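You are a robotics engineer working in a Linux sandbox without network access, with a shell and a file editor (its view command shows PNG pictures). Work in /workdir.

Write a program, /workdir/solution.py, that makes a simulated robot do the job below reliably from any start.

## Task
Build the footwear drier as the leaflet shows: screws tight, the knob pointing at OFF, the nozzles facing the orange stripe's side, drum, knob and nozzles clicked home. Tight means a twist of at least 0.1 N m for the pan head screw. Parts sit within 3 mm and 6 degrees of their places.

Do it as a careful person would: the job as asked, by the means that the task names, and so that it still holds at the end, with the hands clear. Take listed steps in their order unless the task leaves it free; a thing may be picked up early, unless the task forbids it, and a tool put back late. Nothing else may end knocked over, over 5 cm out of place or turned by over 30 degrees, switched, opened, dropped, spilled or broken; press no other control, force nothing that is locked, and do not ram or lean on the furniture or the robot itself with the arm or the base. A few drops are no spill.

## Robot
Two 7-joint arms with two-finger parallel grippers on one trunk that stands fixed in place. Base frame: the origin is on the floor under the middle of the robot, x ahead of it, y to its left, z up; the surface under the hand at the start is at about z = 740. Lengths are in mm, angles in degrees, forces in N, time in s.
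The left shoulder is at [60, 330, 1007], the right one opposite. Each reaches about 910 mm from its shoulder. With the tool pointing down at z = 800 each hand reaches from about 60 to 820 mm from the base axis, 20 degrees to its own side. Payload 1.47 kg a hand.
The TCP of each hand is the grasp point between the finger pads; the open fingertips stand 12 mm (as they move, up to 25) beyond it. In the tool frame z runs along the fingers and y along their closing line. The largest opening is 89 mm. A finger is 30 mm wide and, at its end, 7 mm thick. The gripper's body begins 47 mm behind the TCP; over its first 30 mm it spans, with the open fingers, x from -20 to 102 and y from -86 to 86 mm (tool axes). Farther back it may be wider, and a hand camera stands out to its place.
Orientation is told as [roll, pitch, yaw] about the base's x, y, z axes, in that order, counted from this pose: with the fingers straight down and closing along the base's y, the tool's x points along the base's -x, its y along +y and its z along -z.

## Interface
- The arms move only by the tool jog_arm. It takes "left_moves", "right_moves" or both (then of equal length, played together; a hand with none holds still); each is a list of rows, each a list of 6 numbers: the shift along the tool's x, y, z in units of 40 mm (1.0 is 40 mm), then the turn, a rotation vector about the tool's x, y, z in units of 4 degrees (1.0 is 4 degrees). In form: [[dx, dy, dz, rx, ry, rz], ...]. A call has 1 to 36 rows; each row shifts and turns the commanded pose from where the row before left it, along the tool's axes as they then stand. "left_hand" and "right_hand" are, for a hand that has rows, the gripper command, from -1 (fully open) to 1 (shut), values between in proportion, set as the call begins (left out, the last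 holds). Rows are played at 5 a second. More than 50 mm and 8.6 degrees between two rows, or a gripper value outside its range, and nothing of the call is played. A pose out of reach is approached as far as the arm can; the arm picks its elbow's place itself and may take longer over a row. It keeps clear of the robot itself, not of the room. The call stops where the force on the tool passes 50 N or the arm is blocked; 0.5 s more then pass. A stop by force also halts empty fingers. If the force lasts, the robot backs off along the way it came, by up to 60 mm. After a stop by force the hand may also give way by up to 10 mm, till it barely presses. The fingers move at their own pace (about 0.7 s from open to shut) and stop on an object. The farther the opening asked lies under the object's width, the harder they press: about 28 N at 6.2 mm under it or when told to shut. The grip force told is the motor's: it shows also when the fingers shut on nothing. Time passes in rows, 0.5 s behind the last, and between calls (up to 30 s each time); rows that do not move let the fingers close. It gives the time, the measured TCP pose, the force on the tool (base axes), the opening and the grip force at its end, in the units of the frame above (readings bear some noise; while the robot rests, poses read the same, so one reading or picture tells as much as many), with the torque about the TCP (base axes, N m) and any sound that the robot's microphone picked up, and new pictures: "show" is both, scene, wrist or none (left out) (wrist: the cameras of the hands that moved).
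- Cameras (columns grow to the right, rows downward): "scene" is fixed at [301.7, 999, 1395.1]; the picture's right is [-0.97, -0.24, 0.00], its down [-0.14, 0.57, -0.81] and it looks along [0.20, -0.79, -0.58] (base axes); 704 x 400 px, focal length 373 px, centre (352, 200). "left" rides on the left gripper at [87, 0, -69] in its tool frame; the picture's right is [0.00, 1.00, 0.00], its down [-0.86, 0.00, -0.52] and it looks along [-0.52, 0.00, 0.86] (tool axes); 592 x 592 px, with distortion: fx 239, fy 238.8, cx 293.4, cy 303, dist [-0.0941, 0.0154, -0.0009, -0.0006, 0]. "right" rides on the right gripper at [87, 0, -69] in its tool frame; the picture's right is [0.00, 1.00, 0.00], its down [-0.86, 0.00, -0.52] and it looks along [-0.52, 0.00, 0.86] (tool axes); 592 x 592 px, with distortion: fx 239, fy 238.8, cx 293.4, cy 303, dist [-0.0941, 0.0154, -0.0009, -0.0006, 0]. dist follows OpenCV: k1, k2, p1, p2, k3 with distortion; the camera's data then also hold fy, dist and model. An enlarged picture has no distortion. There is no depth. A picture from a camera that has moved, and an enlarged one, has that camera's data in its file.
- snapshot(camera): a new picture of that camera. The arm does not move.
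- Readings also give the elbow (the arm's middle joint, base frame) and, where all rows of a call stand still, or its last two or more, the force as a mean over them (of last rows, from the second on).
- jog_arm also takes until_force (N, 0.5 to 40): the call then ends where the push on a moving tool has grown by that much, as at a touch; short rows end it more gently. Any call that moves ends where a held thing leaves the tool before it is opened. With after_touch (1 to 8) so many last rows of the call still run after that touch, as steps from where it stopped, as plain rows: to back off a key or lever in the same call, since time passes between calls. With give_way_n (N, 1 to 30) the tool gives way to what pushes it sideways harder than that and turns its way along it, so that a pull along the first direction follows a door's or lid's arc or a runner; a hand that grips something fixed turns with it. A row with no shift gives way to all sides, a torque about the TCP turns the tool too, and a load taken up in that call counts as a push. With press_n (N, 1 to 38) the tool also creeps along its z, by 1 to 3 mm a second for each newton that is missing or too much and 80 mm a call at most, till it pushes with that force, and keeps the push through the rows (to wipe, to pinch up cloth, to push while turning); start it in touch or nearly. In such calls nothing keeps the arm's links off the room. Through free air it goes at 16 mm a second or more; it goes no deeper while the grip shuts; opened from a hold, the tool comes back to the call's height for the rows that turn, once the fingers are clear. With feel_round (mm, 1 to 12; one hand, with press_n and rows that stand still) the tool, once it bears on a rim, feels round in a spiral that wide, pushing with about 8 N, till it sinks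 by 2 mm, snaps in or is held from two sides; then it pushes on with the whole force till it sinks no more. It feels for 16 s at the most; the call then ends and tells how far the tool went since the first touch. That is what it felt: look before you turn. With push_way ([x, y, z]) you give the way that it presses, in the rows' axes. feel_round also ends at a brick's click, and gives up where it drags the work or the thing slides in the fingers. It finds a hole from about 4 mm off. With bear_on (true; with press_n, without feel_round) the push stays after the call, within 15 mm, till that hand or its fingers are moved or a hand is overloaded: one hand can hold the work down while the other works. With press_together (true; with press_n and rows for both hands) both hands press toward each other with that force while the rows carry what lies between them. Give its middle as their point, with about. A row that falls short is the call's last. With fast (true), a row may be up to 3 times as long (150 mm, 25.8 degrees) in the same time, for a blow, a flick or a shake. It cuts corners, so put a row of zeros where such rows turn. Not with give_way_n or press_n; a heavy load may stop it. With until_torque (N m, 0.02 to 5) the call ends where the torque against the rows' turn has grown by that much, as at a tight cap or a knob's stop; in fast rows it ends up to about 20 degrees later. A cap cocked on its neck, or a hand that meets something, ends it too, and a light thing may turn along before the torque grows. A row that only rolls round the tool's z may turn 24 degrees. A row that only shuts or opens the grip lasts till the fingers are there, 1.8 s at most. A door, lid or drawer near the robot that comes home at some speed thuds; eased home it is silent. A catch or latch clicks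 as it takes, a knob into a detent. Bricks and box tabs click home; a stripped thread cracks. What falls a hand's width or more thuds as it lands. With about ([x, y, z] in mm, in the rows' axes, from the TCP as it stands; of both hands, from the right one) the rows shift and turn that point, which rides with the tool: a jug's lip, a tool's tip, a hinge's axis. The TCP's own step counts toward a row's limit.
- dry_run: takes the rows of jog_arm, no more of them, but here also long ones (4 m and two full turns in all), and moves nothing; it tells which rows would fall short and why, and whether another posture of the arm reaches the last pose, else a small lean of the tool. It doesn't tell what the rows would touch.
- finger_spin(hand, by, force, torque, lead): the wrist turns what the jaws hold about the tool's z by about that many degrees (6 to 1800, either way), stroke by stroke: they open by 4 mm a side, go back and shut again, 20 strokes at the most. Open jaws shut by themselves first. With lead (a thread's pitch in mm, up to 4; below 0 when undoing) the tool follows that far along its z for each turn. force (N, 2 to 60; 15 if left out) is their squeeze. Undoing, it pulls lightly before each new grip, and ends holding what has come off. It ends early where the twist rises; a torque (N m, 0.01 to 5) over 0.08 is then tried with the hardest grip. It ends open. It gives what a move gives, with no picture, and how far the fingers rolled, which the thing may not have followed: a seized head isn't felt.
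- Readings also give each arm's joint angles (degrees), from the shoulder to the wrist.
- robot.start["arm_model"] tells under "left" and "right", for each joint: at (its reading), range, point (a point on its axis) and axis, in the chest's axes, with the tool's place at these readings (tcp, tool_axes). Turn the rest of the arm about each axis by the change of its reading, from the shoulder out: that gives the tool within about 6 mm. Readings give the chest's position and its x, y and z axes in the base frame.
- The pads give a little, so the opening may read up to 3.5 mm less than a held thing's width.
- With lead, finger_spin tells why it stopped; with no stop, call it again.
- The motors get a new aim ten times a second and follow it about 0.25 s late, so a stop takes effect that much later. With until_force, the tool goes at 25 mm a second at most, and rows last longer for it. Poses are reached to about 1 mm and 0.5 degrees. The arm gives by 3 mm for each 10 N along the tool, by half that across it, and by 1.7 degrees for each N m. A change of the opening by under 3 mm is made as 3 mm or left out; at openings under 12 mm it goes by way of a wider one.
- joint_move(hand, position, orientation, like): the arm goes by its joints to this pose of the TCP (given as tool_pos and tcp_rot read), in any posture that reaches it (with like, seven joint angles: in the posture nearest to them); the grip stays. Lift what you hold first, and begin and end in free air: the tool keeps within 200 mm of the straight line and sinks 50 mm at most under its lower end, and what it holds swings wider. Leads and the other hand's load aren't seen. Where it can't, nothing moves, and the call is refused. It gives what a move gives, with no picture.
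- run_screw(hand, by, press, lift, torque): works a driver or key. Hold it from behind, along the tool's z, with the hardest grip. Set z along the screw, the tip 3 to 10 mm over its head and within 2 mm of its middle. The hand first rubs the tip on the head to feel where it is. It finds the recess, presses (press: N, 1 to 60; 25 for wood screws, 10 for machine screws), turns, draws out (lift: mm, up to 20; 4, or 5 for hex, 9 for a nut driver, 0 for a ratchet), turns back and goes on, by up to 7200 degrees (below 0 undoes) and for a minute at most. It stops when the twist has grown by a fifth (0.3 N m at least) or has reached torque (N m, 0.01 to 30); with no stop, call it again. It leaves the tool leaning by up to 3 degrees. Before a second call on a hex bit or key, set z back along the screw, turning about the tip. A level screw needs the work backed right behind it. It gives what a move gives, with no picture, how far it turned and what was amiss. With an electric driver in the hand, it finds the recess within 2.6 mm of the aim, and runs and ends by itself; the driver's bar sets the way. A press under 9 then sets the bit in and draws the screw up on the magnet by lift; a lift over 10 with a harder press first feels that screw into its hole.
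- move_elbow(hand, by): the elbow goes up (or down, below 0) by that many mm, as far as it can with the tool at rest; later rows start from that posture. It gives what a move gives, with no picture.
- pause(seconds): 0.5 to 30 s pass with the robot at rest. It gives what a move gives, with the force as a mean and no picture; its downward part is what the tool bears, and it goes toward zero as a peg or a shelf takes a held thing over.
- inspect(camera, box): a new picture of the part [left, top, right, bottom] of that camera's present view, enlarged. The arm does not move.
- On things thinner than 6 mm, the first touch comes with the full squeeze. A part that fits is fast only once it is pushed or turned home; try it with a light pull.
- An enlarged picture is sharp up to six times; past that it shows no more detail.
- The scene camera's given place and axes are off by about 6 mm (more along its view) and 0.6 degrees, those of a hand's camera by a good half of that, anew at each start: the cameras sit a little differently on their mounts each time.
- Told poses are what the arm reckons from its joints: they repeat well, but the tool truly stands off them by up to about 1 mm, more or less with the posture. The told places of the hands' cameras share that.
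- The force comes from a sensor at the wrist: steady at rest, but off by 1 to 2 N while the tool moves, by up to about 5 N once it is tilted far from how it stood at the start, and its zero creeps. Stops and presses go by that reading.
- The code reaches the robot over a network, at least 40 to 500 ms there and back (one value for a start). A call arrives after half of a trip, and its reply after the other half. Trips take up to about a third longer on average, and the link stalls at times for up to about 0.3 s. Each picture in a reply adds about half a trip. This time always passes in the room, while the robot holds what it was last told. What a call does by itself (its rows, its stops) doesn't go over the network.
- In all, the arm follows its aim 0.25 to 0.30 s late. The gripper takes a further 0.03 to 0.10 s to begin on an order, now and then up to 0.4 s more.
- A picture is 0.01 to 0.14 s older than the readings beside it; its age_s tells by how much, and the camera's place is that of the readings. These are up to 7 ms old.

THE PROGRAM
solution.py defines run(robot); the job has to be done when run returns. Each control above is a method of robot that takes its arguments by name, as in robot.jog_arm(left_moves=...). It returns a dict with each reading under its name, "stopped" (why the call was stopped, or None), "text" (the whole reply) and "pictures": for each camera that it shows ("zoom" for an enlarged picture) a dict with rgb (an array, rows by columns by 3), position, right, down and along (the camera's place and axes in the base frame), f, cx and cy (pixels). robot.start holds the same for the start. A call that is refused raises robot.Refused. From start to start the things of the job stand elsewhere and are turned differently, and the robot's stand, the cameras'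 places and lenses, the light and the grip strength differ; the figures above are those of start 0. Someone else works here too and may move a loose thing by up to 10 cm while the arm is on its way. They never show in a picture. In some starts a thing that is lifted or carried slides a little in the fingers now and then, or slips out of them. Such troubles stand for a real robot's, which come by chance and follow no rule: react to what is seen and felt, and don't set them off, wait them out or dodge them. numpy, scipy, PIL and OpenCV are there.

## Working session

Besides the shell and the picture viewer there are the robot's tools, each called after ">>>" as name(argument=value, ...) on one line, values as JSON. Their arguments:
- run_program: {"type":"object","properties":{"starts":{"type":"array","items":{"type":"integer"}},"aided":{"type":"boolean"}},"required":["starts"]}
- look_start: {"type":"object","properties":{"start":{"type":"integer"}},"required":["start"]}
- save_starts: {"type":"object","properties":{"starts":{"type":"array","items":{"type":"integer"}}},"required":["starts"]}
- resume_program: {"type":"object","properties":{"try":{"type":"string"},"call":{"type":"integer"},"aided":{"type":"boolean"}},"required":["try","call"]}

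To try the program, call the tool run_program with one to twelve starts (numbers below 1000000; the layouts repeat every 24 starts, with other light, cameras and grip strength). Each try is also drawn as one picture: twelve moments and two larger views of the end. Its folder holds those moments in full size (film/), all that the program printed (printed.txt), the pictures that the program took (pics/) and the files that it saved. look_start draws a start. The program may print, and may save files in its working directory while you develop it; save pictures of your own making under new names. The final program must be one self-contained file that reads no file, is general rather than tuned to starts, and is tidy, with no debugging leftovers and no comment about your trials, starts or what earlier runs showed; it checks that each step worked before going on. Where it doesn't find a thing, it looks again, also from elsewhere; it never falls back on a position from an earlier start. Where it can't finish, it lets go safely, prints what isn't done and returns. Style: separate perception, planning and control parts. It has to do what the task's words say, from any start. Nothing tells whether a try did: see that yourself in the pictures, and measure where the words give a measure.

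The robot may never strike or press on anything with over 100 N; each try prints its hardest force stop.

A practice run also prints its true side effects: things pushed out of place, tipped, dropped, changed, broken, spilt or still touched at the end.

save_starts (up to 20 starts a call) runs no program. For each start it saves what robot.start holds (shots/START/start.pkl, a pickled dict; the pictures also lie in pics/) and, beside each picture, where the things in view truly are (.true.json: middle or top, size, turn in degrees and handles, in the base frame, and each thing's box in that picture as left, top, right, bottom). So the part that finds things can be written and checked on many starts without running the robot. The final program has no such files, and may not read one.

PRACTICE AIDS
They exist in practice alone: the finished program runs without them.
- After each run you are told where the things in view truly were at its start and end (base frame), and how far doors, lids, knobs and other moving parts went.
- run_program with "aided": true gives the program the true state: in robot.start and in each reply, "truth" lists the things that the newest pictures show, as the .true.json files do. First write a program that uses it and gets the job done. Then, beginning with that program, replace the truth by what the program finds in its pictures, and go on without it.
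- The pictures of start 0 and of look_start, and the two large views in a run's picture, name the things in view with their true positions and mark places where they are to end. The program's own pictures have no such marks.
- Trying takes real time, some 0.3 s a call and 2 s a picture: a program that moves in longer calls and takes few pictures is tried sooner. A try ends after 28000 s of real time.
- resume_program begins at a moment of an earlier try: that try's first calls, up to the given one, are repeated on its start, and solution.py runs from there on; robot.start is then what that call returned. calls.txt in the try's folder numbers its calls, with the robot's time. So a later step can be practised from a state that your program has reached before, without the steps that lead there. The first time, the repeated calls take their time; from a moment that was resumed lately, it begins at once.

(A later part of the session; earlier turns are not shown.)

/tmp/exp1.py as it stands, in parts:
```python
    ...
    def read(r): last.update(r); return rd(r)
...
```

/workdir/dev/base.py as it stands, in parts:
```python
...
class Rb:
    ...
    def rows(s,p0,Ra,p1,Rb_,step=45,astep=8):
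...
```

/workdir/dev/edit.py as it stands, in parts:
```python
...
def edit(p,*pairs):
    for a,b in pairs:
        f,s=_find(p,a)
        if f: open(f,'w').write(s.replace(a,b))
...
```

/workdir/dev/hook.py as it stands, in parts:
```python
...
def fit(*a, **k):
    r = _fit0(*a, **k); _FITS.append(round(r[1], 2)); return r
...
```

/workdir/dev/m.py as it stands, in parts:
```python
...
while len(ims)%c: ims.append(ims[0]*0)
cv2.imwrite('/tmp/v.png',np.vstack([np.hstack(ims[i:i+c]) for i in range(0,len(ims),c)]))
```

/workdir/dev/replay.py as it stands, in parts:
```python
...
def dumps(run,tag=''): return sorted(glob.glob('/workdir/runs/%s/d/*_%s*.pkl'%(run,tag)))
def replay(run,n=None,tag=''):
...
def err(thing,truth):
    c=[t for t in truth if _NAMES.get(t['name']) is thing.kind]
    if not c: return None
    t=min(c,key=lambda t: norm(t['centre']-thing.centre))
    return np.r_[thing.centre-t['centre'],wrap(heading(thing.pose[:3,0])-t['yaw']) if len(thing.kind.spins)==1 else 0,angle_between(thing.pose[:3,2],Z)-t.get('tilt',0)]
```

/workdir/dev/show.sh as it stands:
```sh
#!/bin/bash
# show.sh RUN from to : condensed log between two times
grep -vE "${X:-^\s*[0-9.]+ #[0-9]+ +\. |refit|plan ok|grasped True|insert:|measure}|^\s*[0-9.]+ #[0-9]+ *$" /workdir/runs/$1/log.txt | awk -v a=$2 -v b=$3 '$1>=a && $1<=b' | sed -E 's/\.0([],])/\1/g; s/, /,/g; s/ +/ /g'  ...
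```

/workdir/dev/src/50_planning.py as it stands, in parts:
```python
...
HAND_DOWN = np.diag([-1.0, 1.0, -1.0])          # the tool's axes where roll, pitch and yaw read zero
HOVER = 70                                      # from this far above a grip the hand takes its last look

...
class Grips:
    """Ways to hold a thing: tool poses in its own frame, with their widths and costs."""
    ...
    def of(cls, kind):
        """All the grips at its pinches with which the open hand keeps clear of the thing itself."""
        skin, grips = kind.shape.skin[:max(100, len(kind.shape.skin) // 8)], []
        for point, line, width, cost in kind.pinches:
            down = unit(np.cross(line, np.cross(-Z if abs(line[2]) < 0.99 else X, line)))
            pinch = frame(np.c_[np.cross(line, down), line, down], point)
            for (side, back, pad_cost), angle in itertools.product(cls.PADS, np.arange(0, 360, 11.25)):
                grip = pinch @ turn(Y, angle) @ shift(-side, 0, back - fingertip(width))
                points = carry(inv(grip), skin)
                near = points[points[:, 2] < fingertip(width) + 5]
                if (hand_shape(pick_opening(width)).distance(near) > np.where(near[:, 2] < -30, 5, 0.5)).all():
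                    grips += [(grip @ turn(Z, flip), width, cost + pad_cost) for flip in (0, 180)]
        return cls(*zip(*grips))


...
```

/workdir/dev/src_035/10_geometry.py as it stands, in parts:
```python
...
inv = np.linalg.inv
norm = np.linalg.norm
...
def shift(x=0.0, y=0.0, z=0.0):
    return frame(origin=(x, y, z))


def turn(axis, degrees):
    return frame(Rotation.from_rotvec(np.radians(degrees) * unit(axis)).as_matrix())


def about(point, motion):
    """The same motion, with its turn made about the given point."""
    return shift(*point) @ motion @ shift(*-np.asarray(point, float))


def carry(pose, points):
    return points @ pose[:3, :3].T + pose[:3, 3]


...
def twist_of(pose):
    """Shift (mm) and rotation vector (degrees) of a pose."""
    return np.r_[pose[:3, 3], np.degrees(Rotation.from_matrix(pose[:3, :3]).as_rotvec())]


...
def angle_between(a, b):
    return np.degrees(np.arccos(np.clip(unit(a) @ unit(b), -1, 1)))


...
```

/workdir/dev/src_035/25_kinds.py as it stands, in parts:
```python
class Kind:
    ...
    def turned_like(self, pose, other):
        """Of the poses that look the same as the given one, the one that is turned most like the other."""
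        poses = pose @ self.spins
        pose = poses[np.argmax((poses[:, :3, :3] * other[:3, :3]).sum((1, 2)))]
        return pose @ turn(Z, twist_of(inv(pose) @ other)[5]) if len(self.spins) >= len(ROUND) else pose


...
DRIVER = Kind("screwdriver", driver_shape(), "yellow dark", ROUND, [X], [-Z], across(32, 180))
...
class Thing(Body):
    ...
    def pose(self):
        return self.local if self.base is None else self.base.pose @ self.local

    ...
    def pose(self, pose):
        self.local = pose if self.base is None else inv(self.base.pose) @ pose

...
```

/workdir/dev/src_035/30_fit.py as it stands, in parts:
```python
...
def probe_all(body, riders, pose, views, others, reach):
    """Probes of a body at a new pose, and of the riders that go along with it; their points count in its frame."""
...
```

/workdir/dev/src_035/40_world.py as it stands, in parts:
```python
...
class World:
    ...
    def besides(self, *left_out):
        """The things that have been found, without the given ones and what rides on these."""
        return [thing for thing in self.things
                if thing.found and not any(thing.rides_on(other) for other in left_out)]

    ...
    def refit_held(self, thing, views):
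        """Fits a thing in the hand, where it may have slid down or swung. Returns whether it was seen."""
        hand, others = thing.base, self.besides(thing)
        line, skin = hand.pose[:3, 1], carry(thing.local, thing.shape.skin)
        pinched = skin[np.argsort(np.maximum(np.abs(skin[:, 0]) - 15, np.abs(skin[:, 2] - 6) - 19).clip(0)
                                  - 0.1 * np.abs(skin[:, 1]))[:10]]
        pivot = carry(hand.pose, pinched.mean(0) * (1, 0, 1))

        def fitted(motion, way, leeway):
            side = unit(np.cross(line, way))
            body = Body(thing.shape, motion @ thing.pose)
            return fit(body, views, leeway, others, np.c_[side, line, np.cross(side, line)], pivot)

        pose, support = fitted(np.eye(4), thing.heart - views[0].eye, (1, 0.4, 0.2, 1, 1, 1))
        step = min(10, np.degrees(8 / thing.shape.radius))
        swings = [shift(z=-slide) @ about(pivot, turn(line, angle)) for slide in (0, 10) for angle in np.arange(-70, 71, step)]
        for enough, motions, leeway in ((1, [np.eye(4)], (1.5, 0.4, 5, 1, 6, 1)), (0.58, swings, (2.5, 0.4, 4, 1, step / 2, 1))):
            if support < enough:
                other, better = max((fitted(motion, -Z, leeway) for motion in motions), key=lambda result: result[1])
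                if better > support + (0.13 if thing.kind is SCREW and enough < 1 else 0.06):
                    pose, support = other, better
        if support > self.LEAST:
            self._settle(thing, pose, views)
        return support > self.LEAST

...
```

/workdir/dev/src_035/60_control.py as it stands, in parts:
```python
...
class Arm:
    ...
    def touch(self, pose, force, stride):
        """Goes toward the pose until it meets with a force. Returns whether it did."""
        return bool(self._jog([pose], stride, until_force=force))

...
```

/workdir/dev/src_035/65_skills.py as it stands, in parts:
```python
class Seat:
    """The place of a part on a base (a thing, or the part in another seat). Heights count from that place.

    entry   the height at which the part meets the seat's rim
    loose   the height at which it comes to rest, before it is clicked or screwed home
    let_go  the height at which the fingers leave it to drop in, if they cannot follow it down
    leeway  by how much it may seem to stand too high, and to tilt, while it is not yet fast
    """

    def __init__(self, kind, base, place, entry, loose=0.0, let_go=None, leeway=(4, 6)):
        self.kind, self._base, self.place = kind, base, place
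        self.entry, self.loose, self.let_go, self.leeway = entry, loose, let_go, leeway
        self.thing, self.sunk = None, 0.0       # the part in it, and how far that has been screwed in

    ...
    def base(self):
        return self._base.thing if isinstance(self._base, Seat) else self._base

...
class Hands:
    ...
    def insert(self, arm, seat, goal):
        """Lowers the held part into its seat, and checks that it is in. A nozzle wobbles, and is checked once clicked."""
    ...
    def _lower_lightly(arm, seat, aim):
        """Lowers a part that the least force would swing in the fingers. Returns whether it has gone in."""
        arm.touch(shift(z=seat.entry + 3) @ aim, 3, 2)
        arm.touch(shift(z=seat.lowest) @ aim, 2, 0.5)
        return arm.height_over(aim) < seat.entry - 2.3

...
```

```bash
cd /workdir; cat dev/src/60_control.py; cat dev/replay.py; cat /tmp/reg2.py; cat /tmp/t39.py; cat dev/hook.py
```

```text
# ======================================================================================================
# CONTROL
# ======================================================================================================

class Trouble(Exception):
    """Something has not gone as planned, and may be tried again."""


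class Arm:
    """One arm with its gripper and its camera."""

    ROW_UNITS, MOST_ROWS, WIDEST = np.array([40, 40, 40, 4, 4, 4]), 36, 88.8

    def __init__(self, robot, side):
        self.robot, self.side = robot, side
        self.shoulder = np.add(robot.start["chest position"], robot.start["arm_model"][side]["point"][0])
        self.load, self.parked = None, False
        self.snapped, self.bumped = False, False        # whether a click was heard; whether it ran into something
        self.table_hue, self.idle_force = None, 0.0     # how its camera shows the table; what its wrist reads in free air
        self.parking = pointing_down((*self.shoulder[:2] + (260, 130 * np.sign(self.shoulder[1])), TABLE + 360))
        self._read(robot.start)
        self.aim, self.readings = self.pose, 1          # the commanded pose, as judged from so many readings
        picture = robot.start["pictures"][side]
        left, _, right = np.linalg.svd(np.c_[picture["right"], picture["down"], picture["along"]])
        self.mount = inv(self.pose) @ frame(left @ right, picture["position"])

    def _read(self, reply):
        place, angles, self.opening, self.elbow, joints = (
            reply[f"{self.side}_{name}"] for name in ("tool_pos", "tcp_rot", "opening", "elbow", "joint angles"))
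        self.pose = frame(Rotation.from_euler("xyz", angles, degrees=True).as_matrix() @ HAND_DOWN, place)
        self.twist, self.wound_up = joints[6] * np.sign(self.shoulder[1]), abs(joints[0]) > 115
        self.snapped |= "snap" in str(reply.get("heard"))
        return reply

    def _call(self, name, **arguments):
        try:
            return getattr(self.robot, name)(**arguments)
        except self.robot.Refused as refusal:
            raise Trouble(f"{name} was refused: {refusal}") from None

    def _rows(self, poses, stride):
        rows, at = [], self.aim
        for pose in poses:
            distance, angle = gap(at, pose)
            count = max(1, int(np.ceil(max(distance / stride, angle / min(stride, 6), (at - pose)[2, 3] / 14))))
            stops = [between(at, pose, step / count) for step in range(count + 1)]
            rows += [twist_of(inv(a) @ b) / self.ROW_UNITS for a, b in zip(stops, stops[1:])]
            at = pose
        return rows

    def _jog(self, poses=(), stride=30, still=0, opening=None, **options):
        """Plays rows through the poses and then some that stand still. Returns why it was stopped, if it was."""
        rows = np.round(self._rows(poses, stride) + [np.zeros(6)] * still, 5)
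        if opening is not None:
            options[f"{self.side}_hand"] = float(np.clip(1 - 2 * opening / self.WIDEST, -1, 1))
        for part in np.array_split(rows, np.ceil(len(rows) / self.MOST_ROWS)):
            stopped = self._read(self._call("jog_arm", **{f"{self.side}_moves": part.tolist()}, **options))["stopped"]
            if stopped:
                break
        aim = poses[-1] if len(poses) else self.aim
        distance, angle = gap(aim, self.pose)
        if stopped or "press_n" in options or distance > 2 or angle > 1:
            self.aim, self.readings = self.pose, 1
        elif len(poses):
            self.readings = min(self.readings + 1, 5)
            self.aim = between(aim, self.pose, 1 / self.readings)
        if self.load is not None and self.is_empty() and opening is None:
            raise Trouble(f"the {self.load.kind.name} slipped out of the fingers")
        return stopped

    def is_empty(self):
        return self.opening < 1.5 and self.load.kind is not CASE

    def move(self, *poses, stride=30, **options):
        """Goes through the poses in free air, and makes sure of the last."""
        for path in (poses, poses[-1:], poses[-1:]):
            stopped = self._jog(path, stride, **options)
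            distance, angle = gap(self.pose, poses[-1])
            if stopped or distance > 25:
                break
            if distance < 1.5 and angle < 1:
                return
        if stopped or distance > 3.5 or angle > 2:
            self.bumped |= bool(stopped) and "left the tool" not in stopped
            raise Trouble(f"the {self.side} arm fell {distance:.0f} mm short ({stopped or 'out of reach'})")

    def height_over(self, pose):
        return self.pose[2, 3] - pose[2, 3]

    def rise(self, height, stride=30):
        self.move(shift(z=height) @ self.aim, stride=stride)

    def touch(self, pose, force, stride):
        """Goes toward the pose until it meets with a force. Returns whether it did."""
        return bool(self._jog([pose], stride, until_force=force))

    def press(self, force, seconds):
        """Bears straight down, giving way to the sides."""
        self._jog(still=round(5 * seconds), press_n=min(force + max(self.idle_force, 0), 38),
                  push_way=np.round(-self.pose[2, :3], 4).tolist(), give_way_n=1 if force < 8 else 2)

    def ease(self):
        """Takes the force off after pressing."""
        self.press(1.5, 2)

    def set_opening(self, opening):
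        self._jog(still=1 if opening == 0 else 3, opening=opening)

    def pause(self):
        return self._read(self._call("pause", seconds=0.5))

    def raise_elbow(self):
        """Brings the elbow back up, where it has sunk. Returns whether the arm then stands as planned."""
        planned = Posture(self.shoulder, self.pose[None]).elbow[0]
        if planned[2] - self.elbow[2] > 15:
            self._read(self._call("move_elbow", hand=self.side, by=float(planned[2] - self.elbow[2])))
        return norm(planned - self.elbow) < 150

    def unwind(self, pose):
        """Goes up, and then by the joints to an upright pose, with the elbow up and the wrist untwisted."""
        hanging = 0 if self.load is None else self.pose[2, 3] - self.load.corners()[:, 2].min()
        self._jog([shift(z=max(0, pose[2, 3] + hanging - self.pose[2, 3])) @ self.pose])
        like = [-np.sign(self.shoulder[1]) * heading(pose[:3, 3] - self.shoulder), -25, 0, 120, 0, 80, 0]
        angles = Rotation.from_matrix(pose[:3, :3] @ HAND_DOWN).as_euler("xyz", degrees=True)
        self._read(self._call("joint_move", hand=self.side, position=(pose[:3, 3] + hanging * Z).tolist(),
                              orientation=angles.tolist(), like=like))
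        self.aim, self.readings = self.pose, 1

    def run_screw(self, torque):
        """Turns the screw under the held screwdriver. Returns why it stopped, if it did."""
        reply = self._read(self._call("run_screw", hand=self.side, by=3600, press=10, lift=4, torque=torque))
        self.aim, self.readings = self.pose, 1
        return reply["stopped"]

    def look(self):
        """The whole picture of the hand's camera, once the arm is at rest."""
        self.idle_force = self.pause()[f"{self.side}_mean force"][2]
        picture = self._call("snapshot", camera=self.side)["pictures"][self.side]
        return View(picture, self.pose @ self.mount, [Body(hand_shape(round(self.opening)), self.pose)])

    def enlarge(self, view, points):
        """The part of the present view that shows the points, enlarged; none if that is most of the view."""
        pixels = view.project(points)
        low, high = pixels.min(0) - 12, pixels.max(0) + 12
        half = max((high - low).max() / 2, view.size[0] / 12 + 1)
        if half > view.size[0] / 3:
            return []
        middle = np.clip((low + high) / 2, half, np.array(view.size) - 1 - half)
        picture = self._call("inspect", camera=self.side, box=np.r_[middle - half, middle + half].astype(int).tolist())
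        return [View(picture["pictures"]["zoom"], view.pose, view.screens, points.mean(0))]
"""exec(open('/workdir/dev/replay.py').read()); W,thing,views,truth,arms = replay('028_start0',601)"""
import sys; sys.path.insert(0,'/workdir/dev')
from load import *
load(globals(),'70')
_NAMES = {'drier case': CASE, 'socket plate': PLATE, 'blower motor': MOTOR, 'blower drum': DRUM, 'heater block': HEATER, 'air filter': FILTER, 'clockwork timer': TIMER, 'scent pod': POD, 'timer knob': KNOB, 'long pipe': LONG_PIPE, 'short pipe': SHORT_PIPE, 'pan head screw': SCREW, 'air nozzle': NOZZLE}
def dumps(run,tag=''): return sorted(glob.glob('/workdir/runs/%s/d/*_%s*.pkl'%(run,tag)))
def replay(run,n=None,tag=''):
    f=run if n is None else glob.glob('/workdir/runs/%s/d/%04d_%s*.pkl'%(run,n,tag))[0]
    d=pickle.load(open(f,'rb')); st=d['state']; W=World(); W.edges=st['edges']
    arms=[Arm.__new__(Arm) for _ in st['arms']]; de=lambda r: None if r is None else (arms if r[0]=='a' else W.things)[r[1]]
    for t,(l,b,fo,*more) in zip(W.things,st['things']):
        t.local,t.base,t.found=l,de(b),fo
        if more: t.__dict__.update(more[0])
    for a,x in zip(arms,st['arms']): a.__dict__.update(x); a.load=de(x['load'])
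    views=[]
    for x in d['views']:
        v=View.__new__(View); v.__dict__.update(x); v.rgb=cv2.imdecode(x['rgb'],1); v.screens=[Body(hand_shape(o),p) for p,o in x['screens']]
        if x['labels'] is not None: v.labels=cv2.imdecode(x['labels'],0)
        views.append(v)
    for v in views:
        if 'subject' not in v.__dict__: v.subject=None if v.labels is not None else W.things[d['index']].heart
    W.st=st
    J=Job.__new__(Job); H=Hands.__new__(Hands); H.holster=Seat(DRIVER, W.one(JIG), shift(*HOLSTER, 11.5), entry=73); H.arms=arms; H.world=W; H.misses=collections.Counter(); H.shunned=st['shunned']
    g=globals(); w0,h0=g['World'],g['Hands']; g['World']=lambda: W; g['Hands']=lambda *a: H
    try: J.__init__(None)
    finally: g['World'],g['Hands']=w0,h0
    for s,(t,c) in zip([s for _,_,ss in J.steps for s in ss if s],st['seats']): s.thing,s.sunk=de(t),c
    W.job=J
    return W,None if d['index'] is None else W.things[d['index']],views,d['truth'],arms
def err(thing,truth):
    c=[t for t in truth if _NAMES.get(t['name']) is thing.kind]
    if not c: return None
    t=min(c,key=lambda t: norm(t['centre']-thing.centre))
    return np.r_[thing.centre-t['centre'],wrap(heading(thing.pose[:3,0])-t['yaw']) if len(thing.kind.spins)==1 else 0,angle_between(thing.pose[:3,2],Z)-t.get('tilt',0)]
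import time,sys,traceback
exec(open('/workdir/dev/replay.py').read())
for run in sys.argv[1:]:
  for tag,fn in (('locate','locate'),('held','refit_held'),('measure','measure')):
    out=[];t0=time.process_time();n=0
    for f in dumps(run,tag):
        W,thing,views,truth,arms=replay(f)
        t=time.process_time()
        try: r=getattr(W,fn)(thing,views)
        except Exception: print(f,traceback.format_exc()); continue
        n+=1
        e=err(thing,truth)
        if e is None or norm(e[:3])>2.5 or abs(e[3])>4 or abs(e[4])>4 or r<0.5 or time.process_time()-t>15:
            out.append('%s %s %.2f %s %.0fs'%(f.split('/')[-1][:4],thing.kind.name,r,None if e is None else np.round(e).astype(int).tolist(),time.process_time()-t))
    print(run,tag,n,'%.0fs'%(time.process_time()-t0),out,flush=True)
exec(open('/workdir/dev/replay.py').read())
for run,n in (('035_start2',364),('034_start15',1145)):
    W,thing,views,truth,arms=replay(run,n,'held')
    hand, others = thing.base, W.besides(thing)
    line, skin = hand.pose[:3, 1], carry(thing.local, thing.shape.skin)
    pinched = skin[np.argsort(np.maximum(np.abs(skin[:, 0]) - 15, np.abs(skin[:, 2] - 6) - 19).clip(0) - 0.1 * np.abs(skin[:, 1]))[:10]]
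    pivot = carry(hand.pose, pinched.mean(0) * (1, 0, 1)); step = min(10, np.degrees(8 / thing.shape.radius)); out=[]
    for slide in (0,10,20,30):
        for angle in np.arange(-70,71,step):
            side = unit(np.cross(line, -Z)); body=Body(thing.shape, shift(z=-slide) @ about(pivot, turn(line, angle)) @ thing.pose)
            pose,s=fit(body,views,(2.5,.4,4,1,step/2,1),others,np.c_[side,line,np.cross(side,line)],pivot)
            cnt=sum(len(p.points) for p in probe_all(Body(thing.shape,pose),(),pose,views,others,2.0))
            out.append((round(s,2),slide,round(angle),cnt,round(views[0].sees(carry(pose,thing.shape.corners),others).mean(),2),np.round(carry(inv(hand.pose)@pose,np.zeros(3))).tolist()))
    print(run,'opening',hand.opening,'tip was',thing.local[:3,3].round())
    for o in sorted(out,reverse=True)[:5]: print('  ',o)
    print('  near zero', sorted([o for o in out if abs(o[2])<12],reverse=True)[:3])


# ---------------- development hook: logging, records for replay, saved states ----------------
import os, re, pickle, time, resource, traceback
_LOG = open('log.txt', 'w', buffering=1); _S = dict(t=0, n=0, truth=[], job=None, views=[])
def r1(x, n=1): return np.round(np.asarray(x, float), n).tolist()
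def log(*a): print('%6.1f #%d' % (_S['t'], _S['n']), *a, file=_LOG)
_NAMES = {'drier case': CASE, 'socket plate': PLATE, 'blower motor': MOTOR, 'blower drum': DRUM, 'heater block': HEATER, 'air filter': FILTER, 'clockwork timer': TIMER, 'scent pod': POD, 'timer knob': KNOB, 'long pipe': LONG_PIPE, 'short pipe': SHORT_PIPE, 'pan head screw': SCREW, 'air nozzle': NOZZLE}
def err(thing):
    c = [t for t in _S['truth'] if _NAMES.get(t['name']) is thing.kind]
    if not c or thing.local is None: return ''
    t = min(c, key=lambda t: norm(t['centre'] - thing.centre))
    return 'ERR%s tilt %d/%s' % (r1(thing.centre - t['centre']), angle_between(thing.pose[:3, 2], Z), t.get('tilt', 0)) + (' yaw%+d' % wrap(heading(thing.pose[:3, 0]) - t['yaw']) if len(thing.kind.spins) == 1 else '')
_CALLS = open('calls.log', 'w', buffering=1); _SEEN = set()
def _strays(truth):
    w = _S['job'].world
    for t in truth:
        c = [x for x in w.things if x.kind is _NAMES.get(t['name']) and x.local is not None]
        if c and len(c) == len(w.all_of(c[0].kind)):
            x = min(c, key=lambda x: norm(x.centre - t['centre'])); key = (t['name'], *np.round(np.array(t['centre']) / 10))
            if norm(x.centre - t['centre']) > 7 and key not in _SEEN: _SEEN.add(key); log('STRAY', t['name'], 'is', r1(t['centre'], 0), 'tilt', t.get('tilt'), 'yaw', t['yaw'], 'believed', r1(x.centre, 0), 'held' if isinstance(x.base, Arm) else 'seated' if x.base else 'loose')
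_call0 = Arm._call
def _call(self, name, **k):
    if _S['t'] > 5200: log('TIME CAP'); raise KeyboardInterrupt
    try: r = _call0(self, name, **k)
    except Trouble as t: log('REFUSED', t); raise
    _S['n'] += 1; _S['t'] = r.get('time_s', _S['t'])
    if r.get('truth'): _S['truth'] = r['truth'] + (_S['truth'] if name == 'inspect' else [])
    if name == 'snapshot': _strays(r.get('truth') or [])
    if name not in ('snapshot', 'inspect'):
        print(_S['n'], _S['t'], name, self.side[0], {a: len(b) if a.endswith('moves') else b for a, b in k.items()}, *(r.get(self.side + '_' + a) for a in ('tool_pos', 'tcp_rot', 'wrist_force', 'opening', 'joint angles', 'elbow')), r.get('stopped'), r.get('heard'), [l for l in r.get('text', '').splitlines() if not re.match(r'[a-z_ ]+: ', l)], file=_CALLS)
    o = {a: b for a, b in k.items() if a in ('until_force', 'press_n', 'by')}; s = self.side
    if 'pictures' in r and name in ('snapshot', 'inspect'): return r
    if o or r.get('stopped') or r.get('heard'):
        log('   .', s[0], name[:4], *('%s=%.3g' % (a[:5], b) for a, b in o.items()), r[s + '_tool_pos'], 'F', r[s + '_wrist_force'], 'o', r[s + '_opening'], 'TOUCH' if 'as much as was asked' in (r.get('stopped') or '') else (r.get('stopped') or '')[:90], r.get('heard') or '', r.get('turned') or '')
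    return r
Arm._call = _call
def _wrap(cls, name, before=None, after=None):
    f = getattr(cls, name)
    def g(*a, **k):
        t = time.process_time(); pre = before(*a, **k) if before else None
        r = f(*a, **k)
        if after: log(after(r, pre, *a, **k), '[%.0fs]' % (time.process_time() - t) if time.process_time() - t > 3 else '')
        return r
    setattr(cls, name, g)
def desc(m):
    if not m: return 'NONE'
    a, b = m.start @ m.grip, m.goal @ m.grip; P = Posture(m.arm.shoulder, np.array([a, b]))
    return '%s %s c%.1f w%d lean %d/%d tw %d/%d %s->%s %s' % (m.thing.kind.name, m.arm.side[0], m.cost, m.width, angle_between(a[:3, 2], -Z), angle_between(b[:3, 2], -Z), *P.twist, r1(a[:3, 3], 0), r1(b[:3, 3], 0), 'FINAL' if m.final else '')
_fit0 = fit; _FITS = []
def fit(*a, **k):
    r = _fit0(*a, **k); _FITS.append(round(r[1], 2)); return r
def dump(tag, world, thing, views):
    """everything needed to repeat a fit offline"""
    def v(x):
        x = copy.copy(x); d = dict(x.__dict__, rgb=cv2.imencode('.png', x.rgb)[1], screens=[(b.pose, next(o for o in range(100) if hand_shape(o) is b.shape)) for b in x.screens])
        if x.labels is not None: d['labels'] = cv2.imencode('.png', x.labels)[1]
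        return d
    os.makedirs('d', exist_ok=True)
    pickle.dump(dict(state=state(_S['job']), index=thing and world.things.index(thing), views=[v(x) for x in views], truth=_S['truth']), open('d/%04d_%s.pkl' % (_S['n'], tag), 'wb'))
def state(job):
    w, arms = job.world, job.hands.arms; ref = lambda b: None if b is None else ('a', arms.index(b)) if b in arms else ('t', w.things.index(b))
    seats = [s for _, _, ss in job.steps for s in ss if s]
    return dict(edges=w.edges, things=[(t.local, ref(t.base), t.found, dict(fast=t.fast)) for t in w.things], seats=[(ref(s.thing), s.sunk) for s in seats], shunned=job.hands.shunned,
                arms=[{k: ref(x) if k == 'load' else x for k, x in a.__dict__.items() if k != 'robot'} for a in arms], n=_S['n'], step=_S.get('step'))
def restore(job, st):
    w, arms = job.world, job.hands.arms; de = lambda r: None if r is None else (arms if r[0] == 'a' else w.things)[r[1]]
    w.edges = st['edges']; job.hands.shunned[:] = st['shunned']
    for t, (l, b, f, m) in zip(w.things, st['things']): t.local, t.base, t.found, t.fast = l, de(b), f, m['fast']
    for s, (t, c) in zip([s for _, _, ss in job.steps for s in ss if s], st['seats']): s.thing, s.sunk = de(t), c
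    for a, d in zip(arms, st['arms']): a.__dict__.update(d); a.load = de(d['load'])
def _pre(tag):
    def pre(w, thing, views, **k): dump(tag, w, thing, views); _FITS.clear(); return thing.pose.copy()
    return pre
def _delta(pre, t): return r1(np.r_[t.centre - carry(pre, t.shape.centre), twist_of(inv(pre) @ t.kind.turned_like(t.pose, pre))[3:]])
_wrap(World, 'locate', _pre('locate'), lambda r, pre, w, t, v: '  locate %s %.2f at %s d%s %s' % (t.kind.name, r, r1(t.heart, 0), _delta(pre, t), err(t)))
_wrap(World, 'refit_held', _pre('held'), lambda r, pre, w, t, v: '  held %s %s d%s %s' % (t.kind.name, _FITS, _delta(pre, t), err(t)))
_wrap(World, 'measure', _pre('measure'), lambda r, pre, w, t, v, **k: '  measure %s %s d%s %s' % (t.kind.name, _FITS[:3] + [max(_FITS[3:])] * (len(_FITS) > 3) if len(_FITS) > 3 else _FITS, _delta(pre, t), err(t)))
_wrap(World, 'refit', lambda w, t, v: t.pose.copy(), lambda r, pre, w, t, v: '    refit %s %s %s d%s %s' % (t.kind.name, r, _FITS[-1], _delta(pre, t), err(t)))
_wrap(World, 'discover', lambda w, v, k: len(k) > 4 and dump('survey', w, None, v), lambda r, pre, w, v, k: 'discover; missing %s' % [t.kind.name for t in w.missing()] if len(k) > 4 else '')
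_wrap(Hands, 'grasp', lambda h, m: log('GRASP', desc(m)), lambda r, pre, h, m: '  grasped %s o %.1f' % (r, m.arm.opening))
_wrap(Hands, 'insert', lambda h, a, s, g: log(' insert: tool z at place %.1f entry %.1f loose %.1f idle %.1f' % ((g @ inv(a.load.local))[2, 3] - s.lowest, s.entry, s.loose, a.idle_force)))
_wrap(Hands, 'click', lambda h, s: log(' click', s.kind.name))
_wrap(Hands, 'drag', lambda h, a, p: log(' drag', r1(p[0][:2, 3], 0), r1(p[-1][:2, 3], 0), round(gap(p[0], p[-1])[1])))
_wrap(Hands, 'check', lambda h, t, s: log('CHECK', t.kind.name))
_wrap(Hands, 'drive', None, lambda r, pre, h, m, s: '  driven fast %s sunk %.1f' % (s.thing.fast, s.sunk))
_wrap(Hands, 'examine', lambda h, t: log('EXAMINE', t.kind.name, r1(t.heart, 0)))
_wrap(Hands, 'comb', lambda h, t, s: log('COMB', r1(s, 0)))
_wrap(Hands, 'survey', lambda h, *a: log('SURVEY', a))
_wrap(Hands, 'nudge', lambda h, s: log('NUDGE', s.thing.kind.name, s.arm.side[0], 'c%.1f' % s.cost, r1(s.thing.heart, 0), r1(s.start[:3, 3], 0), r1(s.end[:3, 3], 0)))
_wrap(World, 'review', lambda w, v: dump('review', w, None, v), lambda r, pre, w, v: 'REVIEW; missing %s' % [t.kind.name for t in w.missing()])
_wrap(Arm, 'unwind', lambda h, *a: log('UNWIND'))
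_wrap(Planner, 'toward', None, lambda r, pre, p, *a: ' plan ' + ('ok' if r else 'NONE ' + p.kind.name))
_t0 = Trouble.__init__
def _trouble(self, *a): Exception.__init__(self, *a); log('TROUBLE', *a); dump('trouble', _S['job'].world, None, [])
Trouble.__init__ = _trouble
_do0 = Job.do
def _do(self, step, seat):
    index = [(s, x) for _, s, xs in self.steps for x in xs].index((step, seat)); _S['step'] = index
    if index > _S.get('stop', 99): raise KeyboardInterrupt
    if index > _S.get('far', -1):
        _S['far'] = index
        log('STEP', index, step.__name__, seat.kind.name if seat else '', 'cpu %.0f rss %d' % (time.process_time(), resource.getrusage(0).ru_maxrss / 1000))
        dump('step%d' % index, self.world, None, [])
    return _do0(step, seat)
Job.do = _do
def run(robot):
    resumed = 'arm_model' not in robot.start
    if resumed:
        st = pickle.load(open(open('/workdir/dev/resume.txt').read().strip(), 'rb'))['state']
        s0 = pickle.load(open('/workdir/shots/0/start.pkl', 'rb')); robot.start = {**s0, **{k: v for k, v in robot.start.items() if k != 'pictures'}}
    job = _S['job'] = Job(robot)
    if os.path.exists('/workdir/dev/stop.txt'): _S['stop'] = int(open('/workdir/dev/stop.txt').read())
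    if resumed: restore(job, st); _S['far'], _S['n'] = st['step'] - 1, st['n']
    try: job.run()
    except KeyboardInterrupt: pass
    except Exception: log('CRASH', traceback.format_exc()); raise
    log('END cpu %.0f rss %d' % (time.process_time(), resource.getrusage(0).ru_maxrss / 1000))
```

```bash
cd /workdir; cat dev/src/20_models.py | sed -n 1,167p | grep -n -i "driver\|HOLSTER\|def hand_shape\|def fingertip" ; sed -n '/def driver_shape/,/^def /p' dev/src/20_models.py; sed -n '/def hand_shape/,/^def /p' dev/src/20_models.py; cat dev/edit.py; cat dev/build.sh; ls runs | tr '\n' ' '; df -h /workdir | tail -1
```

```text
8:HOLSTER = (28, 33)                              # the hole in the jig's post, in which the screwdriver stands
9:HOLSTERED = shift(*HOLSTER, 11.5)
91:    post = Solid(slab((34, 33.5, 11.5), (34, 33.5, 84.5), at=HOLSTER), lathe((4, 11.5), (4, 86), at=HOLSTER))
96:def driver_shape():
97:    """The screwdriver stands on its tip. Its handle is not quite round."""
122:def hand_shape(opening):
135:def fingertip(opening):
def driver_shape():
    """The screwdriver stands on its tip. Its handle is not quite round."""
    return Shape([Solid(lathe((0.8, 0), (3, 4), (3, 102))),
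                  Solid(lathe((6, 102), (11.5, 105), (13.5, 110), (13, 126))),
                  Solid(lathe((13, 126), (15.5, 140), (16.8, 155), (16.8, 188.5))),
                  Solid(lathe((16.8, 188.5), (16.6, 196), (14.5, 201), (9, 204), (3, 205)), sharp=False)], tolerance=0.8)


def easel_shape():
def hand_shape(opening):
    """The room that the gripper takes, in the tool's frame: finger ends, their links, and the body."""
    half, tip = opening / 2, fingertip(opening)
    knee = np.interp(opening, (0, 89), (59, 87)), np.interp(opening, (0, 89), (-42, -70))
    link = (half + 3, tip - 45), (half + 18, tip - 39), (half + 34, tip - 58), knee, (knee[0], -90), (15, -75)
    fingers = both_sides(box((-15.6, 15.6), (half, half + 7), (tip - 40, tip)),
                         box((-8.5, 8.5), (half + 7, half + 14.5), (tip - 40, tip - 7)),
                         box((-15, 15), (half + 1, half + 18), (tip - 51, tip - 38)),
                         np.array([(x, y, z) for x in (-10, 10) for y, z in link]))
    body = np.vstack([box((-22, 22), (-52, 52), (-47,)), box((-38, 38), (-52, 52), (-85, -160))])
    return Shape(fingers + [Solid(body)], spacing=10)


def fingertip(opening):
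import glob
def _files(p): return [p] if '/' in p else glob.glob('/workdir/dev/src/'+p+'*')+sorted(glob.glob('/workdir/dev/src/*.py'))
def _find(p,a):
    for f in _files(p):
        s=open(f).read()
        if s.count(a)==1: return f,s
        if s.count(a)>1: break
    print('EDIT FAILED',p,s.count(a),repr(a[:150])); return None,None
def edit(p,*pairs):
    for a,b in pairs:
        f,s=_find(p,a)
        if f: open(f,'w').write(s.replace(a,b))
def cut(p,start,end,new):
    f,s=_find(p,start)
    if not f: return
    a=s.index(start); b=s.find(end,a+1) if end else len(s)
    if b<0: return print('CUT END FAILED',repr(end))
    open(f,'w').write(s[:a]+new+s[b:])
#!/bin/bash
# build.sh [extra files]: concatenates the sources (and development hooks) into solution.py
cd /workdir; cat dev/src/*.py "$@" > solution.py; python3 -m py_compile solution.py && wc -l solution.py
003_start0 004_start0 005_start0 006_start0 006_start1 006_start2 006_start3 008_start0 009_start0 010_start0 011_start0 012_start0 013_start0 014_start0 015_start0 016_start0 017_start0 018_start0 019_start0 020_start0 021_start0 022_start0 023_start0 024_start0 024_start1 024_start10 024_start11 024_start2 024_start3 024_start4 024_start5 024_start6 024_start7 024_start8 024_start9 025_start12 025_start13 025_start14 025_start15 025_start16 025_start17 025_start18 025_start19 025_start20 025_start21 025_start22 025_start23 026_start0 026_start1 026_start10 026_start11 026_start2 026_start3 026_start4 026_start5 026_start6 026_start7 026_start8 026_start9 027_start0 028_start0 028_start2 029_start2 030_start2 031_start1 031_start11 031_start2 031_start3 031_start4 031_start5 031_start6 031_start7 031_start8 031_start9 032_start0 032_start10 032_start12 032_start13 032_start14 032_start15 032_start16 032_start17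 032_start18 032_start19 033_start0 034_start0 034_start12 034_start14 034_start15 034_start16 034_start17 034_start18 034_start19 034_start20 034_start21 035_start0 035_start1 035_start11 035_start16 035_start17 035_start2 035_start22 035_start23 035_start6 035_start7 035_start8 036_start7 037_start7 /dev/vda        252G   16G   66G  20% /
```

```bash
cd /workdir; python3 - <<'E'
import sys; sys.path.insert(0,'/workdir/dev')
from edit import *
edit('65',('''        """Lowers a part that the least force would swing in the fingers. Returns whether it has gone in."""
        arm.touch(shift(z=seat.entry + 3) @ aim, 3, 2)
        arm.touch(shift(z=seat.lowest) @ aim, 2, 0.5)''','''        """Lowers a part that the least force would swing in the fingers, as far as it goes. Returns whether it is in."""
        arm.touch(shift(z=seat.entry + 3) @ aim, 3, 2)
        arm.touch(shift(z=seat.loose - 0.5) @ aim, 2, 0.5)'''),
("    let_go  the height at which the fingers leave it to drop in, if they cannot follow it down","    let_go  the height down to which the fingers must be able to follow it, if it can drop the rest of the way"))
edit('40',('''            return fit(body, views, leeway, others, np.c_[side, line, np.cross(side, line)], pivot)
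''','''            return fit(body, views, leeway, others, np.c_[side, line, np.cross(side, line)], pivot, fewest=fewest)
'''),
('''        pivot = carry(hand.pose, pinched.mean(0) * (1, 0, 1))
''','''        pivot = carry(hand.pose, pinched.mean(0) * (1, 0, 1))
        fewest = max(12, sum(len(probe.points) for probe in probe_all(thing, (), thing.pose, views, others, 2)) // 3)
'''),
('''        swings = [shift(z=-slide) @ about(pivot, turn(line, angle)) for slide in (0, 10) for angle in np.arange(-70, 71, step)]
''','''        swings = [shift(z=-slide) @ about(pivot, turn(line, angle))
                  for slide in np.arange(0, max(11, thing.kind.height / 6), 10) for angle in np.arange(-70, 71, step)]
'''))
edit('50',('''                    grips += [(grip @ turn(Z, flip), width, cost + pad_cost) for flip in (0, 180)]
''','''                    for tool in (grip, grip @ turn(Z, 180)):
                        tip_hidden = kind is DRIVER and angle_between(carry(tool, CAMERA) - point, Z) < 30
                        grips.append((tool, width, cost + pad_cost + 3 * tip_hidden))
'''),
('''HOVER = 70 ''','''CAMERA = np.array([87, 0, -69])                 # where a hand's camera sits, in the tool's frame
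HOVER = 70 '''))
E
cat > /tmp/t40.py <<'E'
import time
exec(open('/workdir/dev/replay.py').read())
for run,n in (('035_start2',364),('034_start15',1145)):
    W,thing,views,truth,arms=replay(run,n,'held')
    pre=thing.pose.copy(); t=time.process_time()
    r=W.refit_held(thing,views)
    print(run,r,np.round(twist_of(inv(pre)@thing.kind.turned_like(thing.pose,pre)),1),thing.local[:3,3].round(),time.process_time()-t)
g=Grips.of(DRIVER)
import collections
print(sorted(collections.Counter((round(np.degrees(np.arctan2(*(inv(p)[:3,:3]@-Z)[[0,2]]))),bool(c>=3)) for p,c in zip(g.poses,g.costs)).items()))
E
python3 /tmp/t40.py
```

```text
035_start2 True [-14.6   1.1   2.    0.3   5.5   0. ] [-16.  -2. 178.] 2.7221693599999996
034_start15 True [-165.4    5.1  113.9    1.9   68.4   -0.2] [-167.   -5.   59.] 2.294117089
[((-146, False), 6), ((-135, False), 16), ((-124, False), 16), ((-112, False), 16), ((-101, False), 16), ((-90, False), 16), ((-79, False), 14), ((-79, True), 2), ((-68, True), 8), ((-67, True), 8), ((-56, True), 16), ((-45, True), 16), ((-34, True), 16), ((-22, True), 16), ((-11, False), 14), ((-11, True), 2), ((0, False), 16), ((11, False), 16), ((22, False), 16), ((34, False), 16), ((45, False), 16), ((56, False), 16), ((67, False), 8), ((68, False), 8), ((79, False), 16), ((90, False), 16), ((101, False), 16), ((112, False), 16), ((124, False), 16), ((135, False), 16), ((146, False), 6)]
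```

```bash
cd /workdir; cat > /tmp/t41.py <<'E'
import time
exec(open('/workdir/dev/replay.py').read())
W,thing,views,truth,arms=replay('034_start15',1145,'held')
pre=thing.pose.copy()
print(thing.local.round(2), thing.base.opening, [v.size for v in views])
def cnt(p): return sum(len(q.points) for q in probe_all(thing,(),p,views,W.besides(thing),2))
print(cnt(pre))
f0=fit; res=[]
def fit(*a,**k):
    r=f0(*a,**k); res.append((round(r[1],2),cnt(r[0]),np.round(twist_of(inv(pre)@thing.kind.turned_like(r[0],pre))).tolist())); return r
W.refit_held(thing,views)
for r in sorted(res,reverse=True)[:8]: print(r)
ims=[]
for v in views:
    im=v.rgb.copy()
    for p,c in ((pre,(0,255,0)),(thing.pose,(255,0,255))):
        for q in probe_all(thing,(),p,[v],W.besides(thing),2):
            for x,y in q.pixels: im[int(y),int(x)]=c
    ims.append(cv2.resize(im,(800,800),interpolation=cv2.INTER_NEAREST))
cv2.imwrite('/tmp/v.png',np.hstack(ims)[...,::-1])
E
python3 /tmp/t41.py
```

```text
[[ 1.0000e+00 -0.0000e+00  5.0000e-02 -7.4300e+00]
 [-0.0000e+00 -1.0000e+00  1.0000e-02 -1.6700e+00]
 [ 5.0000e-02 -1.0000e-02 -1.0000e+00  1.8045e+02]
 [ 0.0000e+00  0.0000e+00  0.0000e+00  1.0000e+00]] 19.9 [(592, 592), (592, 592)]
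305
(0.57, 111, [-165.0, 5.0, 114.0, 2.0, 68.0, -0.0])
(0.55, 105, [-166.0, 2.0, 95.0, 1.0, 66.0, -0.0])
(0.54, 109, [-169.0, 3.0, 108.0, 1.0, 70.0, -0.0])
(0.51, 111, [-161.0, -0.0, 82.0, -0.0, 65.0, -0.0])
(0.5, 106, [-167.0, 0.0, 77.0, 0.0, 66.0, -0.0])
(0.47, 111, [-163.0, -0.0, 80.0, -0.0, 66.0, 0.0])
(0.44, 164, [-40.0, 6.0, -22.0, 2.0, 13.0, -0.0])
(0.43, 110, [-157.0, -4.0, 69.0, -1.0, 62.0, -0.0])
```

View /tmp/v.png

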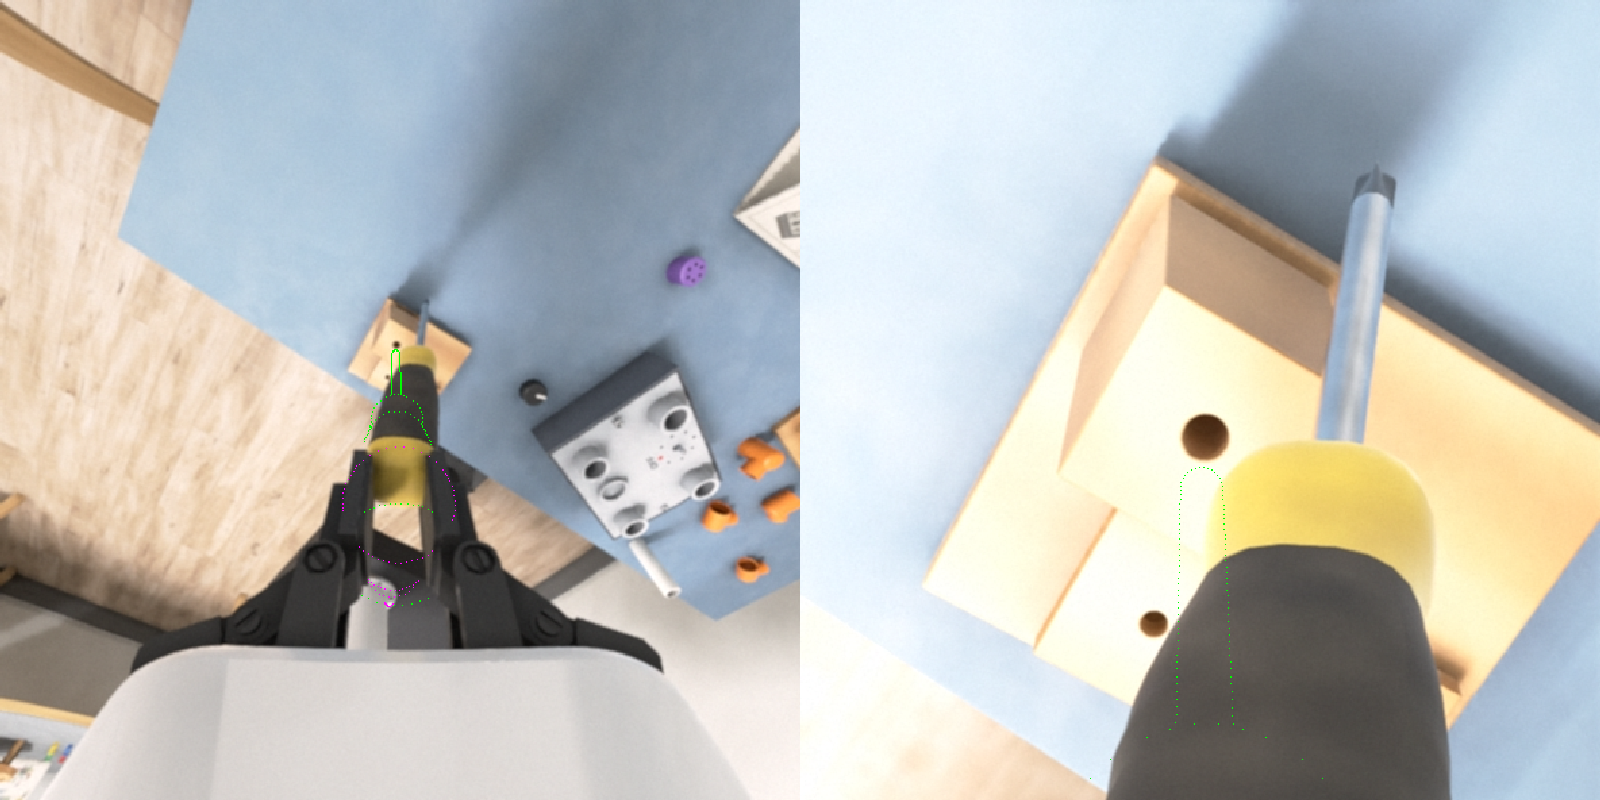

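```bash
cd /workdir; cat > /tmp/t42.py <<'E'
import time,sys
exec(open('/workdir/dev/replay.py').read())
runs=sorted(os.path.basename(r) for r in glob.glob('/workdir/runs/03[45]_*'))[int(sys.argv[1])::2]
n=0
for run in runs:
  for f in dumps(run,'held'):
    W,thing,views,truth,arms=replay(f)
    pre=thing.pose.copy()
    def cnt(p): return sum(len(q.points) for q in probe_all(thing,(),p,views,W.besides(thing),2))
    r=W.refit_held(thing,views); n+=1
    tw=twist_of(inv(pre)@thing.kind.turned_like(thing.pose,pre))
    a,b=cnt(pre),cnt(thing.pose); e=err(thing,truth)
    if not r or norm(tw[3:])>10 or b<0.75*a or (e is not None and (norm(e[:3])>3 or abs(e[4])>5)): print(run,f[-13:-9],thing.kind.name,r,a,b,round(norm(tw[3:])),None if e is None else np.round(e).astype(int).tolist(),flush=True)
print(n)
E
(timeout 570 python3 /tmp/t42.py 0 > /tmp/a0.txt 2>&1 &  timeout 570 python3 /tmp/t42.py 1 > /tmp/a1.txt 2>&1; wait); cat /tmp/a0.txt /tmp/a1.txt
```

```text
034_start14 0282 filter True 520 520 1 [0, 2, 2, 0, 1]
034_start14 0378 filter True 520 520 1 [1, 2, 3, 0, 1]
034_start14 0940 screw True 312 314 1 [1, 2, 2, 0, 0]
034_start20 0174 heater True 660 660 0 [0, 0, 3, 0, 0]
034_start20 0394 screw True 312 312 1 [1, 0, 3, 0, -3]
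034_start20 0849 nozzle True 302 353 2 [97, -331, -75, 50, 2]
035_start17 0493 screw True 160 160 0 [0, 1, 6, 0, -98]
035_start17 1010 nozzle True 354 354 1 [-37, -178, -75, -64, 1]
035_start22 0373 screw True 316 312 0 [1, 0, 3, 0, -1]
035_start22 1390 nozzle True 276 276 2 [96, -21, 110, -1, 2]
402
034_start12 0898 nozzle True 356 356 1 [56, -419, -133, -120, 1]
034_start15 1145 screwdriver True 305 111 68 None
034_start15 1571 short pipe True 202 202 0 [0, 0, 1, 0, -180]
034_start15 1592 short pipe True 280 271 1 [0, -1, 0, 0, -180]
034_start15 1825 nozzle True 331 329 1 [-53, -220, -74, 28, 0]
034_start19 0842 long pipe True 368 143 12 [-19, 3, 0, 0, -1]
034_start19 0846 long pipe False 516 516 0 [-8, 13, 29, 0, -13]
034_start19 1055 nozzle True 366 362 1 [160, 245, 205, -68, -91]
035_start1 0413 screw True 232 236 0 [-3, -7, -4, 0, -6]
035_start2 1041 nozzle True 356 356 1 [-133, -338, -74, -2, 1]
035_start2 1142 nozzle True 341 350 1 [-139, -364, -75, 29, 0]
035_start2 1245 nozzle True 272 278 1 [-138, -385, -74, 28, 2]
348
```

```bash
cd /workdir; python3 - <<'E'
import sys; sys.path.insert(0,'/workdir/dev')
from edit import *
edit('40',("views, others, 2)) // 3)","views, others, 2)) // 2)"))
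E
cat > /tmp/t41.py <<'E'
import time,sys
exec(open('/workdir/dev/replay.py').read())
f0=fit; rows=[]
for run,n in (('034_start15',1145),('034_start19',842),('034_start19',846),('035_start1',413)):
    W,thing,views,truth,arms=replay(run,n,'held')
    pre=thing.pose.copy()
    def cnt(p): return sum(len(q.points) for q in probe_all(thing,(),p,views,W.besides(thing),2))
    res=[]
    def fit(*a,**k):
        r=f0(*a,**k); res.append((round(r[1],2),cnt(r[0]),np.round(twist_of(inv(pre)@thing.kind.turned_like(r[0],pre))).tolist())); return r
    print(run,n,W.refit_held(thing,views),err(thing,truth),thing.base.opening)
    for r in sorted(res,reverse=True)[:3]: print('  ',r)
    ims=[]
    for v in (views*2)[:2]:
        im=v.rgb.copy()
        for p,c in ((pre,(0,255,0)),(thing.pose,(255,0,255))):
            for q in probe_all(thing,(),p,[v],W.besides(thing),2):
                for x,y in q.pixels: im[int(y),int(x)]=c
        ims.append(im)
    rows.append(np.hstack(ims))
cv2.imwrite('/tmp/v.png',np.vstack(rows[1:])[...,::-1])
E
python3 /tmp/t41.py; W=170 N=60 dev/show.sh 034_start19 0 9999 >/dev/null; grep -n "#8[3-5][0-9] " runs/034_start19/log.txt | cut -c1-200
```

```text
034_start15 1145 False None 19.9
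   (0.42, 206, [-23.0, -4.0, -22.0, -1.0, 9.0, -0.0])
   (0.41, 199, [-24.0, -4.0, -27.0, -1.0, 8.0, -0.0])
   (0.4, 382, [104.0, -4.0, 30.0, -1.0, -34.0, 0.0])
034_start19 842 False [ -7.87415562  13.4358898   29.56767146   0.         -12.86091797] 26.6
   (0.34, 366, [-8.0, -2.0, -28.0, -1.0, 2.0, -0.0])
   (0.33, 311, [1.0, 1.0, -28.0, 0.0, -1.0, -0.0])
   (0.31, 215, [133.0, 4.0, 105.0, 1.0, -73.0, 0.0])
034_start19 846 False [ -7.87415562  13.4358898   29.36767146   0.         -12.86091797] 27.4
   (0.46, 257, [34.0, 2.0, -25.0, 1.0, -13.0, 0.0])
   (0.42, 508, [-13.0, 5.0, -26.0, 2.0, 4.0, -0.0])
   (0.4, 518, [-18.0, 5.0, -29.0, 2.0, 7.0, -0.0])
035_start1 413 True [-3.24019114 -6.50502647 -3.64139132  0.         -6.07012481] 4.5
   (0.63, 202, [3.0, -3.0, -2.0, 5.0, 2.0, -0.0])
   (0.62, 216, [3.0, -3.0, -2.0, 6.0, 3.0, 0.0])
   (0.61, 212, [2.0, -2.0, -2.0, 8.0, 4.0, 0.0])
549:1979.2 #831   locate long pipe 0.80 at [679.0, -172.0, 830.0] d[-0.4, -1.1, -0.0, 0.0, 0.0, -0.0] ERR[-1.3, -0.6, 0.2] tilt 0/0 
550:1983.8 #833    . r jog_ until=8 [677.7, -171.1, 892.2] F [1.2, 0.4, 1.8] o 36.3   
551:1984.8 #834   grasped True o 25.5 
552:1992.7 #839    . r jog_ until=12 [528.8, 122.0, 988.0] F [2.5, -2.5, 3.5] o 26.6   
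553:1993.8 #841 STRAY long pipe is [537.0, 109.0, 896.0] tilt 13 yaw -94.0 believed [529.0, 122.0, 926.0] held
554:1993.8 #842   held long pipe [0.22, 0.27, 0.31, 0.29, 0.32, 0.29, 0.27, 0.3, 0.32, 0.3, 0.29, 0.33, 0.3, 0.28, 0.25, 0.29, 0.29, 0.27, 0.22, 0.23, 0.26, 0.25, 0.24, 0.22, 0.23, 0.24, 0.26, 0.28, 0
555:1993.8 #842 TROUBLE the long pipe sits badly in the fingers
556:1997.6 #846   held long pipe [0.25, 0.28, 0.33, 0.28, 0.29, 0.32, 0.32, 0.3, 0.31, 0.3, 0.29, 0.35, 0.33, 0.28, 0.27, 0.28, 0.29, 0.29, 0.27, 0.27, 0.28, 0.28, 0.25, 0.27, 0.24, 0.26, 0.28, 0.27, 
557:2007.5 #849    . r jog_ until=6 [559.2, -379.8, 942.1] F [0.9, 0.3, 1.6] o 25.5   
558:2009.8 #850    . r jog_ until=6 [560.0, -380.1, 915.3] F [0.9, 0.2, 2.3] o 25.5 TOUCH  
559:2013.7 #853 CHECK case
560:2021.6 #855    . r jog_ until=12 [517.4, 190.3, 938.0] F [1.0, 0.3, 2.0] o 88.4   
561:2022.5 #856    . r jog_ until=12 [517.4, 190.3, 938.3] F [1.1, 0.4, 2.0] o 88.4   
562:2023.6 #858 STRAY long pipe is [551.0, -395.0, 820.0] tilt 0 yaw -136.0 believed [560.0, -380.0, 820.0] loose
563:2023.6 #858 STRAY short pipe is [495.0, -295.0, 790.0] tilt 0 yaw 86.0 believed [528.0, -219.0, 790.0] loose
```

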